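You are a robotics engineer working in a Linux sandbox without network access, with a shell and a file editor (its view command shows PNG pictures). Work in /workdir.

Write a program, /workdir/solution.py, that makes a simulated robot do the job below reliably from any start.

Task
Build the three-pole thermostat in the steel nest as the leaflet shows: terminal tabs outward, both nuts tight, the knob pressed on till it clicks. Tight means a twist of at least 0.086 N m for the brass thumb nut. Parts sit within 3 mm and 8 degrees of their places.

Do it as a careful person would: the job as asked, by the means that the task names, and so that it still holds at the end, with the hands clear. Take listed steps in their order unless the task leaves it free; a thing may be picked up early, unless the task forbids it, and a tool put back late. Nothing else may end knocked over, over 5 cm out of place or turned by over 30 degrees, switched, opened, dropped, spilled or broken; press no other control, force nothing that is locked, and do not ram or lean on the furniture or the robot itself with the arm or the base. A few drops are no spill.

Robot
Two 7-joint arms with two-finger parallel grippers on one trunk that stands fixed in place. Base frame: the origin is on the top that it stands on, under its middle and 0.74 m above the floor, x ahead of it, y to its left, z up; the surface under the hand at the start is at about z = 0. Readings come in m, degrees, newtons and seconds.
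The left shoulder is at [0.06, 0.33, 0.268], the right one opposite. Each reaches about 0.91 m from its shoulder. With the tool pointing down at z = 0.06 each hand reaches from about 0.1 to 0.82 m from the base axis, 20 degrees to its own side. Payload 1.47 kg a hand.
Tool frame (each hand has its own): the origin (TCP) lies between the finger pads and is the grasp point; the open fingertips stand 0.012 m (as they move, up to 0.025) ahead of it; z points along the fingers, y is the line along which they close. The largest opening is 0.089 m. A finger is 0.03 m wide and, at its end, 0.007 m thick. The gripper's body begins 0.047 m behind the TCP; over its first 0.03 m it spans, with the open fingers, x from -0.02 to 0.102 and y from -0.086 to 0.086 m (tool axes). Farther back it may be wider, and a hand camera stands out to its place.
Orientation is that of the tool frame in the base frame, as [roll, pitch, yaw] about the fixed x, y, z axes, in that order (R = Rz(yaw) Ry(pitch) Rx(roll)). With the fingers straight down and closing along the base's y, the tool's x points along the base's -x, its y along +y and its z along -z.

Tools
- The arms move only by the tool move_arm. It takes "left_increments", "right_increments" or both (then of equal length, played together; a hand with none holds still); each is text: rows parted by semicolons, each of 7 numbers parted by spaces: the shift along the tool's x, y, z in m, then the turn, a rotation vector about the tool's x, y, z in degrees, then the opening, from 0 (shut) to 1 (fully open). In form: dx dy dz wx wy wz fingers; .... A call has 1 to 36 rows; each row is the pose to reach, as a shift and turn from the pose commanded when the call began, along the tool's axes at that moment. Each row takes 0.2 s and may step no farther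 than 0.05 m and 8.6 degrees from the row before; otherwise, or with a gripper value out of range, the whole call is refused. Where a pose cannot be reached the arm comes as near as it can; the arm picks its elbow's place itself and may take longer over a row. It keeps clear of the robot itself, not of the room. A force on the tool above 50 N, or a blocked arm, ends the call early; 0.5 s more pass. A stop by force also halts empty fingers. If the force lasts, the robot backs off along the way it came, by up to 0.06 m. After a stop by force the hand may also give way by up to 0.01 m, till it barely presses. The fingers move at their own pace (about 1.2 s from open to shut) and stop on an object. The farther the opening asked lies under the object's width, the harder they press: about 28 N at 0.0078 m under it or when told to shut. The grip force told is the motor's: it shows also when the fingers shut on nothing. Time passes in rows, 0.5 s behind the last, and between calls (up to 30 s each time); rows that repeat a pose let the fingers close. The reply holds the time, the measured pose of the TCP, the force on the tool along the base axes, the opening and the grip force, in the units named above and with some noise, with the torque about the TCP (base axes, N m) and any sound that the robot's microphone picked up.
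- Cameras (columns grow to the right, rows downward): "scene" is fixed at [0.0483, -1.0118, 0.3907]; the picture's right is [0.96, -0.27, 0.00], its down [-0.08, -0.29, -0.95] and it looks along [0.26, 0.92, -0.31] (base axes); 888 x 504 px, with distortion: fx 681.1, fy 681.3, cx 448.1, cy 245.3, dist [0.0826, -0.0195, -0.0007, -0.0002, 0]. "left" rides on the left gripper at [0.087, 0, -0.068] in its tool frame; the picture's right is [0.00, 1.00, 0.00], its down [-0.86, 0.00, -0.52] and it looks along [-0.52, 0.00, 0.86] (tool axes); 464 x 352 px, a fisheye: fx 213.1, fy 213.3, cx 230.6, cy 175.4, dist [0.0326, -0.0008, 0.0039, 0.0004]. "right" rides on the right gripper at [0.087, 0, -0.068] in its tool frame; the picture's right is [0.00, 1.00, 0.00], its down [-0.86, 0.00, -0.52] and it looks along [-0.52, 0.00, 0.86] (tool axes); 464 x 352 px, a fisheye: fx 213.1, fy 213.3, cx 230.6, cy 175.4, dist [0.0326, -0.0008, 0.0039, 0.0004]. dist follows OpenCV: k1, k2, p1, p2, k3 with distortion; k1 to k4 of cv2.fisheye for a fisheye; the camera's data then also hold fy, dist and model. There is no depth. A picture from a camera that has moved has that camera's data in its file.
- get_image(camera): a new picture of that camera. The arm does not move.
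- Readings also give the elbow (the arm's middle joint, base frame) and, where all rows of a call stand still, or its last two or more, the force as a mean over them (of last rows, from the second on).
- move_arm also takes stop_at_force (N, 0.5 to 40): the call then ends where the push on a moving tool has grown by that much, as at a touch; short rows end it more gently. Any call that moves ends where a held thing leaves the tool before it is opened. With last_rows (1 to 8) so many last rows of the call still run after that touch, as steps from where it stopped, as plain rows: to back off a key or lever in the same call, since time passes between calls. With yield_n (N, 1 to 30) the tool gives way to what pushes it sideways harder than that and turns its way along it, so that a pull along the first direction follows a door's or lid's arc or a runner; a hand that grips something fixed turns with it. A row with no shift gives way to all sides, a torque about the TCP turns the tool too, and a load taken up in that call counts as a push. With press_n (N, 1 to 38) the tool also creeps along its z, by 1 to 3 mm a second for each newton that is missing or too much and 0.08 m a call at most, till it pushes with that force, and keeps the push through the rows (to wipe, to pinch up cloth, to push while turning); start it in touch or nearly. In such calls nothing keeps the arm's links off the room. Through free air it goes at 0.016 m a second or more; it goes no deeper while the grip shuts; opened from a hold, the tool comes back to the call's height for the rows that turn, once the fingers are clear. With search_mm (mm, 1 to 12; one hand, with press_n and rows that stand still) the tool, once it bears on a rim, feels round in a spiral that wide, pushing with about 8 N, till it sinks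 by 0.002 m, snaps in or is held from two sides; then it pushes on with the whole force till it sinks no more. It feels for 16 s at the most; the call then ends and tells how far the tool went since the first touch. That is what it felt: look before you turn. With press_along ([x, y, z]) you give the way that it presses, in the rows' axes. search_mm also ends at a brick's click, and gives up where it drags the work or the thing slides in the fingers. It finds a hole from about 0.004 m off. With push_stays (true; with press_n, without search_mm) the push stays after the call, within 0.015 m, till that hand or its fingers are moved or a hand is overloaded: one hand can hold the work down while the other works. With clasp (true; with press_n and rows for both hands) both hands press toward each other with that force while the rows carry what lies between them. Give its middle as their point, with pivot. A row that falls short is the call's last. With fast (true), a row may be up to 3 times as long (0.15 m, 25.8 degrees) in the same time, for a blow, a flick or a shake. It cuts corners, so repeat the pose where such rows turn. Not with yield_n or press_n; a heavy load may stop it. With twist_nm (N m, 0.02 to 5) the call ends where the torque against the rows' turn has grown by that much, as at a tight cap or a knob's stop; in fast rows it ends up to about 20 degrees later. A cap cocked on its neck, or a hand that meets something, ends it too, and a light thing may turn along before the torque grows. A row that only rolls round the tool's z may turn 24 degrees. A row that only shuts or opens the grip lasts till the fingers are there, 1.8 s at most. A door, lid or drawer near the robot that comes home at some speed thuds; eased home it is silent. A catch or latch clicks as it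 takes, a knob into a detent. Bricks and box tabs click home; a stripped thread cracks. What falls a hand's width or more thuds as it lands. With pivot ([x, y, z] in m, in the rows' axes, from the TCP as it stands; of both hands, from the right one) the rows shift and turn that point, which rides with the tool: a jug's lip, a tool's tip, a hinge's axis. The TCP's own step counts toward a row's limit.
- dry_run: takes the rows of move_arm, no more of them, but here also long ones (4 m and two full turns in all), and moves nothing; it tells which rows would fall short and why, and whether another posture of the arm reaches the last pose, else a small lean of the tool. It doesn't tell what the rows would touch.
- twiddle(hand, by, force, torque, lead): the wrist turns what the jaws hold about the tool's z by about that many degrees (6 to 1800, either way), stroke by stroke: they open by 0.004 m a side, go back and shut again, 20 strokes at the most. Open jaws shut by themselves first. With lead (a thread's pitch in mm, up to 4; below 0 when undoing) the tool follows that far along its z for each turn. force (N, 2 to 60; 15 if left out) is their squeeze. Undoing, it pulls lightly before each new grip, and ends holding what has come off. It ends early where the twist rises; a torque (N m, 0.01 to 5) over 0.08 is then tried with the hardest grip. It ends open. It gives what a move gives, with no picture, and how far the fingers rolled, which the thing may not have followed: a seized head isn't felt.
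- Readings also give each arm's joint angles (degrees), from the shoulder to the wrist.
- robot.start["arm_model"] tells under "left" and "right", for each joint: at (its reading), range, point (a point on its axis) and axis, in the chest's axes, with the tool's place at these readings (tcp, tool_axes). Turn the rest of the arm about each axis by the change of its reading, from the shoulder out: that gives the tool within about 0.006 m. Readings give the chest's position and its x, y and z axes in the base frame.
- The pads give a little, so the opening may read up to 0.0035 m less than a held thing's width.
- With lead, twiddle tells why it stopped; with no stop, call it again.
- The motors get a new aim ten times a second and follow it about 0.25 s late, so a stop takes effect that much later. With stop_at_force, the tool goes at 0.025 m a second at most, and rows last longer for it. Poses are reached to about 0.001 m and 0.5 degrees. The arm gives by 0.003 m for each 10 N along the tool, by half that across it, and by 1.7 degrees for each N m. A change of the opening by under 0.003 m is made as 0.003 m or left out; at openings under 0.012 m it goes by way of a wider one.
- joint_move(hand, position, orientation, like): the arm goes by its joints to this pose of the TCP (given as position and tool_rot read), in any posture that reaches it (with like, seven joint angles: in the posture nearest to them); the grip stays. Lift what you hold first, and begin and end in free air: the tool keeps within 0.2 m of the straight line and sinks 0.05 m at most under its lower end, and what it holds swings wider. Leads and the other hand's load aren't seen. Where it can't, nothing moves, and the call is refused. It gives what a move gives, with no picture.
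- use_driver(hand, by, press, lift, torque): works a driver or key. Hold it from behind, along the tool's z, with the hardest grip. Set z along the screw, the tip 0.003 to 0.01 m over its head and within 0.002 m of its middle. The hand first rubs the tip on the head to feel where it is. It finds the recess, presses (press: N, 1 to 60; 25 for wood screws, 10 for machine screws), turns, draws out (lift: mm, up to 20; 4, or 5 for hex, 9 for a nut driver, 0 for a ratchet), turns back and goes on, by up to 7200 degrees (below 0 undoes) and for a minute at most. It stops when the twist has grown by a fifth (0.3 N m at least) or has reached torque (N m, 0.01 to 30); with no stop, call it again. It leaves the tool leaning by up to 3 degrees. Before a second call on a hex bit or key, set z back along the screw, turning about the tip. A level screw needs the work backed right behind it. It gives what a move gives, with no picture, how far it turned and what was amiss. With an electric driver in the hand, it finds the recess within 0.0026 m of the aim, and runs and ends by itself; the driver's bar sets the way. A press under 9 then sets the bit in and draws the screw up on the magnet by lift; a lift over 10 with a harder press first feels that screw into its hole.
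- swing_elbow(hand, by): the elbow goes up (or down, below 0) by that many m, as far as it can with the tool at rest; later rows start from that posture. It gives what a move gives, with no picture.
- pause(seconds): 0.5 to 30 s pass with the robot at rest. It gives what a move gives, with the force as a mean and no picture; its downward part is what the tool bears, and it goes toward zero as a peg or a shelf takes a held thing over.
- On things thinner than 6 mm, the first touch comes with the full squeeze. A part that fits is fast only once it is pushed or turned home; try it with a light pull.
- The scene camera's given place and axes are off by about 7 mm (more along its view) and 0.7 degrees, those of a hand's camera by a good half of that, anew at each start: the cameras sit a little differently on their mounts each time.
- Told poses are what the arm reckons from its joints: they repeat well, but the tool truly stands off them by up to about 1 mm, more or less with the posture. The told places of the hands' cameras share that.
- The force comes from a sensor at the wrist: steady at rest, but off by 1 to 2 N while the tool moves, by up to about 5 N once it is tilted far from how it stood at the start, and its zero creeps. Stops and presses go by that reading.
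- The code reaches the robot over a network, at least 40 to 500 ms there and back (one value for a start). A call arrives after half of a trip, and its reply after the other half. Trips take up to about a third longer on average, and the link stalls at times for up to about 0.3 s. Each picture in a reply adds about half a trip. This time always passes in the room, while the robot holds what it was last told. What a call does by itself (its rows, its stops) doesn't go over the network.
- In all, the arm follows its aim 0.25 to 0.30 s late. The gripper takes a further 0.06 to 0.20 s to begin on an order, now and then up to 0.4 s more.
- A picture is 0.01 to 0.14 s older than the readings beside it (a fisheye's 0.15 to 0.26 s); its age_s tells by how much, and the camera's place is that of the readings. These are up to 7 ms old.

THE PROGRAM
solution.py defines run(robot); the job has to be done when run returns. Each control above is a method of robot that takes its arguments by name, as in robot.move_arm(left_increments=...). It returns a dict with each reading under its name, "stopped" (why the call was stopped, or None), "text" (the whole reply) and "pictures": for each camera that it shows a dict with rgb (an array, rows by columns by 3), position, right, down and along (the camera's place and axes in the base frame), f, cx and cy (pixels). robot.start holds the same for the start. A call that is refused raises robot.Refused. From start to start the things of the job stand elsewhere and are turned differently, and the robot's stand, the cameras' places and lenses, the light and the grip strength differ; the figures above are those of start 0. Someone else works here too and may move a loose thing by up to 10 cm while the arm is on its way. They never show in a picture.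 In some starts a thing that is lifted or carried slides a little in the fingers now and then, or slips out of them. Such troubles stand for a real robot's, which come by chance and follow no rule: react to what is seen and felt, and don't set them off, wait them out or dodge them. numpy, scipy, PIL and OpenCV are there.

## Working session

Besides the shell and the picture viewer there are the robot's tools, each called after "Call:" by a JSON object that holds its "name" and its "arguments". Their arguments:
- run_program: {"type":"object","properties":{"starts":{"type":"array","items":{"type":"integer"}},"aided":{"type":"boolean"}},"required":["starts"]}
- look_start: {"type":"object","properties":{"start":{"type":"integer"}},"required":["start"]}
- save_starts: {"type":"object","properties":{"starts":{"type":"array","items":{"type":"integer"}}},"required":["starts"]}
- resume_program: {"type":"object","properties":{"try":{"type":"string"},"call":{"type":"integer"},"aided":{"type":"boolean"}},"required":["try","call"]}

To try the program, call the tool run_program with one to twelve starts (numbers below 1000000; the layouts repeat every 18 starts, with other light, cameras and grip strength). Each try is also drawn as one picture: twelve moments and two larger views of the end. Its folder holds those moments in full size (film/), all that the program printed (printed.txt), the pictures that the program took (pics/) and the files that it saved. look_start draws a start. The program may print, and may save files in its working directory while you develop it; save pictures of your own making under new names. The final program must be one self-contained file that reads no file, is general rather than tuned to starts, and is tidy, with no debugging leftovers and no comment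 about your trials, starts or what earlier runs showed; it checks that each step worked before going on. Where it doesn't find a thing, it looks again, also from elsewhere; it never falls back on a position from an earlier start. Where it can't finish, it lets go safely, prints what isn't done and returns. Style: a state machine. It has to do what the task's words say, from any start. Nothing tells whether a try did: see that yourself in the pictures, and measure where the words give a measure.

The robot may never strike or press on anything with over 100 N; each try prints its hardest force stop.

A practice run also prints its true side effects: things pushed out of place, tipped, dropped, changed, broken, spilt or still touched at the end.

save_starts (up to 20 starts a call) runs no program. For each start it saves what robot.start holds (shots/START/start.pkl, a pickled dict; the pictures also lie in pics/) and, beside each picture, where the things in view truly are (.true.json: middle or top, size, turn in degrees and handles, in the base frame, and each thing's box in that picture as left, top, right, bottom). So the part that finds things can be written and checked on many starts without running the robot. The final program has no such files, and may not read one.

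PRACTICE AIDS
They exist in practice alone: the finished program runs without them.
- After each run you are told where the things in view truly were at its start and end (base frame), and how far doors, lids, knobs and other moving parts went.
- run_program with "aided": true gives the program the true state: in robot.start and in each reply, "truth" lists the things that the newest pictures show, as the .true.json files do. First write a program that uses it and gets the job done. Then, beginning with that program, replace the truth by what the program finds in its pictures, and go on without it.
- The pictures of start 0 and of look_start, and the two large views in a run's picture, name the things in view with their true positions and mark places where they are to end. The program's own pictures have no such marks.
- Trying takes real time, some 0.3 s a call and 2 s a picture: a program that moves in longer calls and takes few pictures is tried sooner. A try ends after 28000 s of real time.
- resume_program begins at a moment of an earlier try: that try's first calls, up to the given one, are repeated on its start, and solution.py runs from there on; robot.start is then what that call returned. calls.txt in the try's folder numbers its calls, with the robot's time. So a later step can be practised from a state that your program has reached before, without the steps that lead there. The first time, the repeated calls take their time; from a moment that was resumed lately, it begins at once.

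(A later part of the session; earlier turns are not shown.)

```bash
cd /workdir/runs; for s in 1 3 5 6 8; do echo "== $s"; grep -B5 "TROUBLE.*\(get there\|refused\|no free\)" 018_start$s/log.txt | grep "plan\|route\|posture\|TROUBLE\|~" | cut -c1-190; done; echo; grep -h -B1 -A1 "search_mm" 018_start*/log.txt | grep -v "^--" | sed -e "s/~ move_arm {'press_n': 8, 'search_mm': 3}//; s/the [a-z]* tool went since the first touch//; s/stopped in row.*: it sank/SANK/; s/   */ /g" | cut -c1-100 | paste - - - | awk '{print}' | cut -c1-230 | head -40
```

```text
== 1
 308  840.9 plan left nut(182,-261,-0|0.91) (16, 2.5, 0.0, 0.0) 30 cost 54.23 None [211.99 -84.86   0.     0.     0.   -45.  ]
 308  840.9 route left [330. -85. 159.] [ 178. -261.  127.] [72. 34.  2. 86. 15. 65. 67.]
 310  864.8       ~ move_arm {} z 132.9 F [-0.5, 0.4, 0.0] w 30.0 ['left hand out of reach, approached as far as the arm can: row 15 (row 15: the arm would meet the other arm; short by 0.016
 310  864.8 posture off by [-21.  -1.  24.   4. -17.  -2.  -2.] (31.692142598082086, 9.599687478171422)
 311  865.8       ~ move_arm {} z 132.2 F [-0.7, 0.5, 0.3] w 30.0 ['left hand out of reach, approached as far as the arm can: row 1 (row 1: the arm would meet the other arm; short by 0.03 m 
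 311  865.8 TROUBLE the left hand does not get there
== 3
 328  800.8 route right [314. -69. 258.] [ 340. -330.  300.] [ -0. -40.   0. 139.   0.  80.   0.]
 329  821.8 route left [240. 545. 300.] [  79. -220.  162.] [ 86.  12.  -0. 118.  14.  39. 136.]
 331  833.2       ~ move_arm {} z 169.4 F [0.4, 0.3, 0.0] w 29.5 ['left hand out of reach, approached as far as the arm can: row 18 (row 18: the arm would meet the other arm; short by 0.008 
 331  833.2 posture off by [-123.  -35.  114.   -1.   28.   10.  -23.] (39.23660674615909, 1.21102698298585)
 332  834.2       ~ move_arm {} z 169.1 F [0.3, 0.3, -0.1] w 29.5 ['left hand out of reach, approached as far as the arm can: row 1 (row 1: the arm would meet the other arm; short by 0.033 m
 332  834.2 TROUBLE the left hand does not get there
 336  839.5 plan left nut(80,-215,-0|0.84) (16, 2.5, 0.0, 0.0) 30 cost 54.02 None [273.61 -68.77   0.     0.     0.    -0.  ]
 336  839.5 route left [ 116. -210.  227.] [  78. -219.  162.] [ 87.  10.   0. 120.   8.  35. 156.]
 338  861.7       ~ move_arm {} z 203.6 F [0.7, 0.0, 0.1] w 36.4 ['left hand out of reach, approached as far as the arm can: row 2 (row 2: the arm would meet the other arm; short by 0.019 m 
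 338  861.7 posture off by [-118.  -32.  108.   -6.   28.   16.  -32.] (48.83395394035452, 10.06300908359234)
 339  862.6       ~ move_arm {} z 204.1 F [0.7, 0.1, 0.1] w 30.0 ['left hand out of reach, approached as far as the arm can: row 1 (row 1: the arm would meet the other arm; short by 0.032 m 
 339  862.6 TROUBLE the left hand does not get there
 343  867.3 plan left nut(79,-215,-0|0.88) (16, 2.5, 0.0, 0.0) 30 cost 82.11 None [273.61 -68.77   0.     0.     0.    -0.  ]
 343  867.3 TROUBLE no free way for the left hand
 347  900.8 plan left nut(79,-215,-0|0.90) (16, 2.5, 0.0, 0.0) 30 cost 82.63 None [273.61 -68.77   0.     0.     0.    -0.  ]
 347  900.8 TROUBLE no free way for the left hand
 351  923.1 plan left nut(79,-215,-0|0.90) (16, 2.5, 0.0, 8) 30 cost 89.51 None [273.61 -68.77   0.     0.     0.    45.  ]
 351  923.1 route left [ 104. -215.  217.] [  82. -212.  162.] [ 82.  12.   2. 117.  16.  43. 118.]
 352  942.1       ~ move_arm {} z 216.9 F [0.8, -0.2, -0.2] w 30.0 ['left hand out of reach, approached as far as the arm can: row 1 (row 1: the arm would meet the other arm; short by 0.018 
 352  942.1 posture off by [-112.  -32.  104.   -4.   18.   10.    7.] (59.02150058140903, 19.898004819768264)
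 352  942.1 TROUBLE joint_move was refused: it found no way there; nothing moved
 356  947.1 plan left nut(79,-215,0|0.89) (16, 2.5, 0.0, 0.0) 30 cost 77.37 None [273.61 -68.77   0.     0.     0.    45.  ]
 356  947.1 route left [ 104. -215.  227.] [  80. -215.  163.] [ 79.  13.   1. 116.  32.  47.  89.]
 357  970.7       ~ move_arm {} z 228.5 F [0.6, 0.0, -0.1] w 29.5 ['left hand out of reach, approached as far as the arm can: row 1 (row 1: the arm would meet the other arm; short by 0.015 m
 357  970.7 posture off by [-107.  -32.  103.   -3.    1.    7.   37.] (69.07100162702744, 36.48948151391534)
 357  970.7 TROUBLE joint_move was refused: it found no way there; nothing moved
== 5
  45  130.6 plan left body(158,-188,30|0.94) (54, 6, 0.0, 0.0) 68 cost 35.83 0 [499.42  30.77  12.01  -0.    -0.    -0.02]
  45  130.6 route left [ 255. -175.  258.] [ 158. -188.  115.] [ 78.  18.   2. 113.  -1.  49. 110.]
  46  136.2       ~ move_arm {} z 223.5 F [0.4, 0.0, 0.2] w 67.9 ['left hand out of reach, approached as far as the arm can: row 5 (row 5: the arm would meet the other arm; short by 0.014 m 
  46  136.2 posture off by [-22.  -3.  17. -13.  -4.  18. -83.] (131.7636605777424, 77.61257459684475)
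  46  136.2 TROUBLE joint_move was refused: it found no way there; nothing moved
  50  140.9 plan left body(158,-188,30|0.94) (54, 6, 0.0, -0.0) 68 cost 58.75 180 [499.42  30.77  12.01  -0.     0.01 179.98]
  50  140.9 route left [ 232. -186.  233.] [ 158. -188.  298.] [ 76.   9.   3.  94.  -1.  77. -70.]
  51  147.0       ~ move_arm {} z 233.7 F [-0.2, 0.0, -0.3] w 67.9 ['left hand out of reach, approached as far as the arm can: row 1 (row 1: the arm would meet the other arm; short by 0.005 
  51  147.0 posture off by [-21.   5.  15.   4.  -4.  -9.  96.] (97.94952518433567, 101.24762848464516)
  51  147.0 TROUBLE joint_move was refused: it found no way there; nothing moved
== 6
 332  868.9 route right [ 292. -371.   79.] [ 381. -116.  162.] [ 35. -11.  -1. 140.  -0.  51. 124.]
 337  889.9 posture off by [ 121.  -43.  -88.  -27.  124. -128. -128.] (0.23753227996324192, 0.34944053748854365)
 337  889.9 TROUBLE joint_move was refused: it found no way there; nothing moved
 337  889.9 route right [ 381. -116.  162.] [ 381. -116.  162.] [ 35. -11.  -1. 140.  -0.  51. 124.]
 341  910.0 posture off by [ 122.  -40.  -90.  -28.  127. -126. -131.] (0.32081340687534743, 0.26041653554549155)
 341  910.0 TROUBLE joint_move was refused: it found no way there; nothing moved
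 341  910.0 route right [ 381. -116.  162.] [ 381. -116.  162.] [ 35. -11.  -1. 140.  -0.  51. 124.]
 345  930.3 posture off by [ 122.  -38.  -92.  -28.  129. -125. -132.] (0.8585382430541169, 0.2837481529726989)
 345  930.3 TROUBLE joint_move was refused: it found no way there; nothing moved
== 8
 365 1091.8 route right [ 571. -384.  258.] [119. 153. 235.] [ 82. -10.  -2. 135.  19.  34. -41.]
 367 1100.0       ~ move_arm {} z 235.6 F [0.1, -0.6, -0.9] w 88.8 ['right hand out of reach, approached as far as the arm can: row 4 (row 4: the arm would meet the other arm; short by 0.007
 367 1100.0 posture off by [-42.  -1.  37.  -2.  10.   5.  -6.] (33.813146316671286, 5.525064776655031)
 367 1100.0 TROUBLE joint_move was refused: it found no way there; nothing moved

 81 216.1 height 4.69 True off [-0.23 -0.32 4.69 -0.09 0.05 0.01]	 82 219.8 z 54.6 F [-0.4, -0.5, 0.0] w 9.9 [': [-0.0009, -0.0003, -0.0061]', 'SANK and bears again, 	 82 219.8 height -1.49
 99 253.1 height 5.30 True off [-0.01 -0.01 5.3 -0.04 -0.2 0.14]	 100 261.7 z 54.6 F [-0.6, -0.3, 0.1] w 9.9 [': [0.0006, -0.0022, -0.0002]', 'SANK and bears again, 	 100 261.7 height -0.67
 282 617.3 height 9.97 True off [ 0.5 -0.45 9.97 -0.25 0.05 -0.31]	 283 620.6 z 94.1 F [0.1, 1.0, 0.6] w 39.9 [': [-0.0006, 0.0009, -0.0103]', 'SANK and bears again, o	 283 620.6 height -0.43
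 301 662.9 height 7.45 True off [-0.22 -0.61 7.45 0.21 0.06 0.18]	 302 680.5 z 106.6 F [0.4, 0.8, 10.1] w 15.5 [': [-0.0014, 0.0029, -0.0045]']	 302 680.5 height 2.85
 364 1154.0 height 10.85 True off [-0.1 0.09 10.85 -0.1 0.32 0.41]	 365 1157.2 z 120.2 F [-0.6, 0.7, 2.0] w 27.7 [': [-0.0005, 0.0011, -0.0096]', 'SANK and bears again	 365 1157.2 height 1.35
 82 199.8 height 5.51 True off [ 0.18 0.69 5.51 0.32 0.14 -0.23]	 83 207.5 z 54.5 F [-0.3, -0.3, 1.0] w 9.9 [': [-0.0018, -0.002, -0.0002]', 'SANK and bears again, o	 83 207.5 height -0.34
 120 279.0 height 5.89 True off [-0.63 0.62 5.89 0.01 0.04 0.04]	 121 287.6 z 54.4 F [-0.7, 0.2, 1.0] w 9.9 [': [0.0003, -0.0015, 0.0001]', 'SANK and bears again, or	 121 287.6 height -0.10
 346 1067.1 height 10.34 True off [-0.48 0.11 10.34 -0.17 -0.15 -0.02]	 347 1070.2 z 120.4 F [0.8, -0.8, 2.7] w 27.5 [': [-0.001, -0.0005, -0.0095]', 'SANK and bears again	 347 1070.2 height 1.15
 117 270.9 height 6.35 True off [ 0.22 -0.23 6.35 -0.03 0.1 -0.08]	 118 282.4 z 55.5 F [0.2, -0.5, 0.7] w 9.9 [': [-0.0023, -0.0015, 0.0]', 'SANK and bears again, or i	 118 282.4 height 0.46
 190 411.2 height 5.70 True off [ 0.02 0.14 5.7 -0.17 0.04 0.08]	 191 419.3 z 68.9 F [-0.2, -1.1, 1.0] w 14.0 [': [-0.0006, -0.0027, 0.0004]', 'SANK and bears again,	 191 419.3 height 0.72
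 228 479.5 height 5.90 True off [ 0.13 -0.38 5.9 -0.28 0.01 0.06]	 229 483.4 z 67.6 F [-0.1, -0.2, 0.6] w 14.0 [': [-0.0013, -0.0013, -0.0064]', 'SANK and bears again	 229 483.4 height -0.40
 285 576.1 height 9.17 True off [-0.08 0.62 9.17 0.13 -0.01 0.1 ]	 286 579.0 z 94.0 F [-0.2, -0.7, 0.9] w 40.0 [': [-0.0011, -0.0013, -0.0102]', 'SANK and bears again	 286 579.0 height -0.13
 164 377.0 height 5.23 True off [ 0.01 -0.21 5.23 -0.09 0.09 -0.19]	 165 388.2 z 54.2 F [-0.2, -0.1, 0.1] w 10.0 [': [-0.0007, 0.0017, -0.0004]', 'SANK and bears again,	 165 388.2 height -0.96
 221 489.7 height 5.66 True off [ 0.08 -0.03 5.66 -0.06 -0.15 -0.12]	 222 497.2 z 67.8 F [-0.3, -0.1, 0.9] w 13.9 [': [-0.003, 0.0015, 0.0002]', 'SANK and bears again, o	 222 497.2 height -0.03
 241 537.8 height 5.54 True off [-0.2 0.31 5.54 0.14 -0.07 0.05]	 242 544.6 z 67.7 F [0.2, -0.3, 0.7] w 13.9 [': [-0.0025, -0.0023, 0.0003]', 'SANK and bears again, 	 242 544.6 height -0.22
 261 576.8 height 5.94 True off [ 0.21 0.28 5.94 -0.1 -0.21 0.02]	 262 580.6 z 67.8 F [0.4, -0.2, 0.4] w 13.9 [': [0.0003, -0.0003, -0.0061]', 'SANK and bears again, 	 262 580.6 height 0.02
 279 609.6 height 21.83 True off [ 0.56 0.36 21.83 -0. 0.37 0.02]	 280 628.3 z 77.9 F [-5.6, -5.7, 7.7] w 24.0 [': [0.0001, 0.0001, -0.0001]']	 280 628.3 height -0.18
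 373 838.5 height 7.30 True off [ 0.43 -0.17 7.3 -0.07 -0.12 0.07]	 374 841.9 z 104.5 F [-0.3, 0.2, 1.0] w 10.0 [': [0.0027, 0.0002, -0.0076]', 'SANK and bears again, 	 374 841.9 height -0.31
 448 1204.4 height 9.02 True off [ 0.35 0.4 9.02 0.1 -0.1 -0.15]	 449 1221.7 z 111.8 F [-3.9, 2.0, 7.9] w 14.9 [': [0.0011, 0.0033, -0.001]']	 449 1221.7 height 8.10
 455 1229.3 height 9.49 True off [ 0.25 0.37 9.49 0.14 -0.08 0.2 ]	 456 1246.6 z 110.7 F [-0.7, 3.7, 6.7] w 14.9 [': [0.0027, -0.001, -0.0009]']	 456 1246.6 height 8.48
 82 187.5 height 4.75 True off [0.03 0.02 4.75 0.09 0.2 0.03]	 83 196.0 z 55.0 F [-0.1, 0.8, 0.1] w 10.0 [': [0.0005, -0.0015, -0.0001]', 'SANK and bears again, o	 83 196.0 height -1.01
 120 271.9 height 5.21 True off [ 0.29 0.51 5.21 -0.24 0.01 0.1 ]	 121 275.1 z 54.6 F [-0.3, 0.2, 0.3] w 10.0 [': [-0.0012, -0.0007, -0.0063]', 'SANK and bears again,	 121 275.1 height -1.01
 179 383.1 height 5.73 True off [ 0.19 -0.25 5.73 -0.14 0.2 0.2 ]	 180 400.6 z 68.0 F [0.9, 3.8, 6.2] w 14.0 [': [-0.0019, -0.0015, -0.0001]']	 180 400.6 height -0.48
 297 639.7 height 9.15 True off [ 0.13 -0.5 9.15 -0.06 -0.01 -0.2 ]	 298 642.4 z 93.7 F [0.0, -0.5, 0.2] w 40.0 [': [-0.0004, -0.0007, -0.0094]', 'SANK and bears again,	 298 642.4 height -0.95
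 376 1171.5 height 10.73 True off [-0.02 0.03 10.73 0.06 0.05 0.27]	 377 1175.0 z 120.1 F [0.1, 0.6, 0.7] w 27.3 [': [0.0, 0.0004, -0.0094]', 'SANK and bears again, or 	 377 1175.0 height 1.22
 68 171.3 height 4.10 True off [ 0.24 -0.32 4.1 -0.15 -0.17 -0.11]	 69 179.5 z 54.5 F [-0.2, 1.1, 1.6] w 9.9 [': [0.0, -0.0013, -0.0002]', 'SANK and bears again, or is	 69 179.5 height -2.15
 89 218.4 height 5.11 True off [-0.24 0.44 5.11 0.24 0.03 -0.13]	 90 226.7 z 54.4 F [0.3, 0.2, 1.5] w 9.9 [': [0.0006, -0.0018, -0.0001]', 'SANK and bears again, or 	 90 226.7 height -0.94
 127 295.4 height 5.58 True off [-0.13 -0.3 5.58 -0.39 0.07 -0.01]	 128 312.9 z 54.8 F [-1.5, 8.0, 6.7] w 9.9 [': [-0.0002, -0.001, -0.0001]']	 128 312.9 height -0.53
 183 411.9 height 6.40 True off [ 0.09 0.1 6.4 -0.09 0.04 -0.16]	 184 414.1 z 67.5 F [-0.2, -0.1, 1.6] w 13.9 [': [0.0001, 0.0, -0.006]', 'SANK and bears again, or i	 184 414.1 height 0.11
 342 1010.1 height 11.31 True off [ 0.6 0.06 11.31 0.1 -0.06 -0.03]	 343 1013.6 z 120.4 F [-0.3, -0.5, 2.1] w 27.3 [': [-0.0003, -0.0006, -0.0096]', 'SANK and bears aga	 343 1013.6 height 1.61
 52 137.0 height 5.18 True off [ 0.39 -0.2 5.18 -0.26 -0.17 0.13]	 53 154.4 z 39.6 F [2.2, 2.6, 3.2] w 54.0 [': [-0.0007, -0.0006, -0.0004]']	 53 154.4 height -0.32
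 92 231.6 height 5.34 True off [-0.7 0.47 5.34 -0.1 0.17 -0.02]	 93 238.3 z 54.3 F [0.2, -0.3, 0.7] w 10.1 [': [-0.0021, 0.0007, 0.0001]', 'SANK and bears again, or	 93 238.3 height -0.70
 112 271.9 height 4.62 True off [ 0.61 -0.52 4.62 0.2 -0.09 0.18]	 113 285.4 z 54.2 F [0.4, 0.3, 0.3] w 10.1 [': [-0.0022, -0.0004, -0.0001]', 'SANK and bears again, 	 113 285.4 height -1.12
 132 319.4 height 5.59 True off [ 0.54 0.66 5.59 -0.34 -0.03 -0.06]	 133 322.3 z 54.9 F [-0.8, 0.7, 0.5] w 10.1 [': [-0.0011, -0.0011, -0.0062]', 'SANK and bears again,	 133 322.3 height -0.88
 187 412.4 height 6.34 True off [ 0.12 -0.48 6.34 -0.09 -0.17 0.4 ]	 188 415.1 z 68.1 F [-0.2, 0.2, 0.7] w 13.9 [': [-0.001, -0.0014, -0.0066]', 'SANK and bears again, 	 188 415.1 height -0.56
 297 624.5 height 7.51 True off [-0.12 -0.85 7.51 -0.39 0.05 0.11]	 298 641.5 z 106.4 F [-4.6, 3.1, 8.6] w 14.9 [': [-0.0014, -0.0058, -0.0048]']	 298 641.5 height 2.67
 100 231.4 height 4.91 True off [ 0.04 0.51 4.91 0.11 0.21 -0.03]	 101 234.7 z 57.2 F [0.3, 0.0, 0.3] w 9.9 [': [-0.0007, -0.0003, -0.0062]', 'SANK and bears again, o	 101 234.7 height -1.26
 138 303.8 height 6.61 True off [-0.29 0.07 6.61 0.01 0.17 -0.02]	 139 307.1 z 54.5 F [0.6, -0.2, 0.6] w 9.9 [': [-0.0012, -0.0004, -0.0063]', 'SANK and bears again, 	 139 307.1 height -0.46
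```

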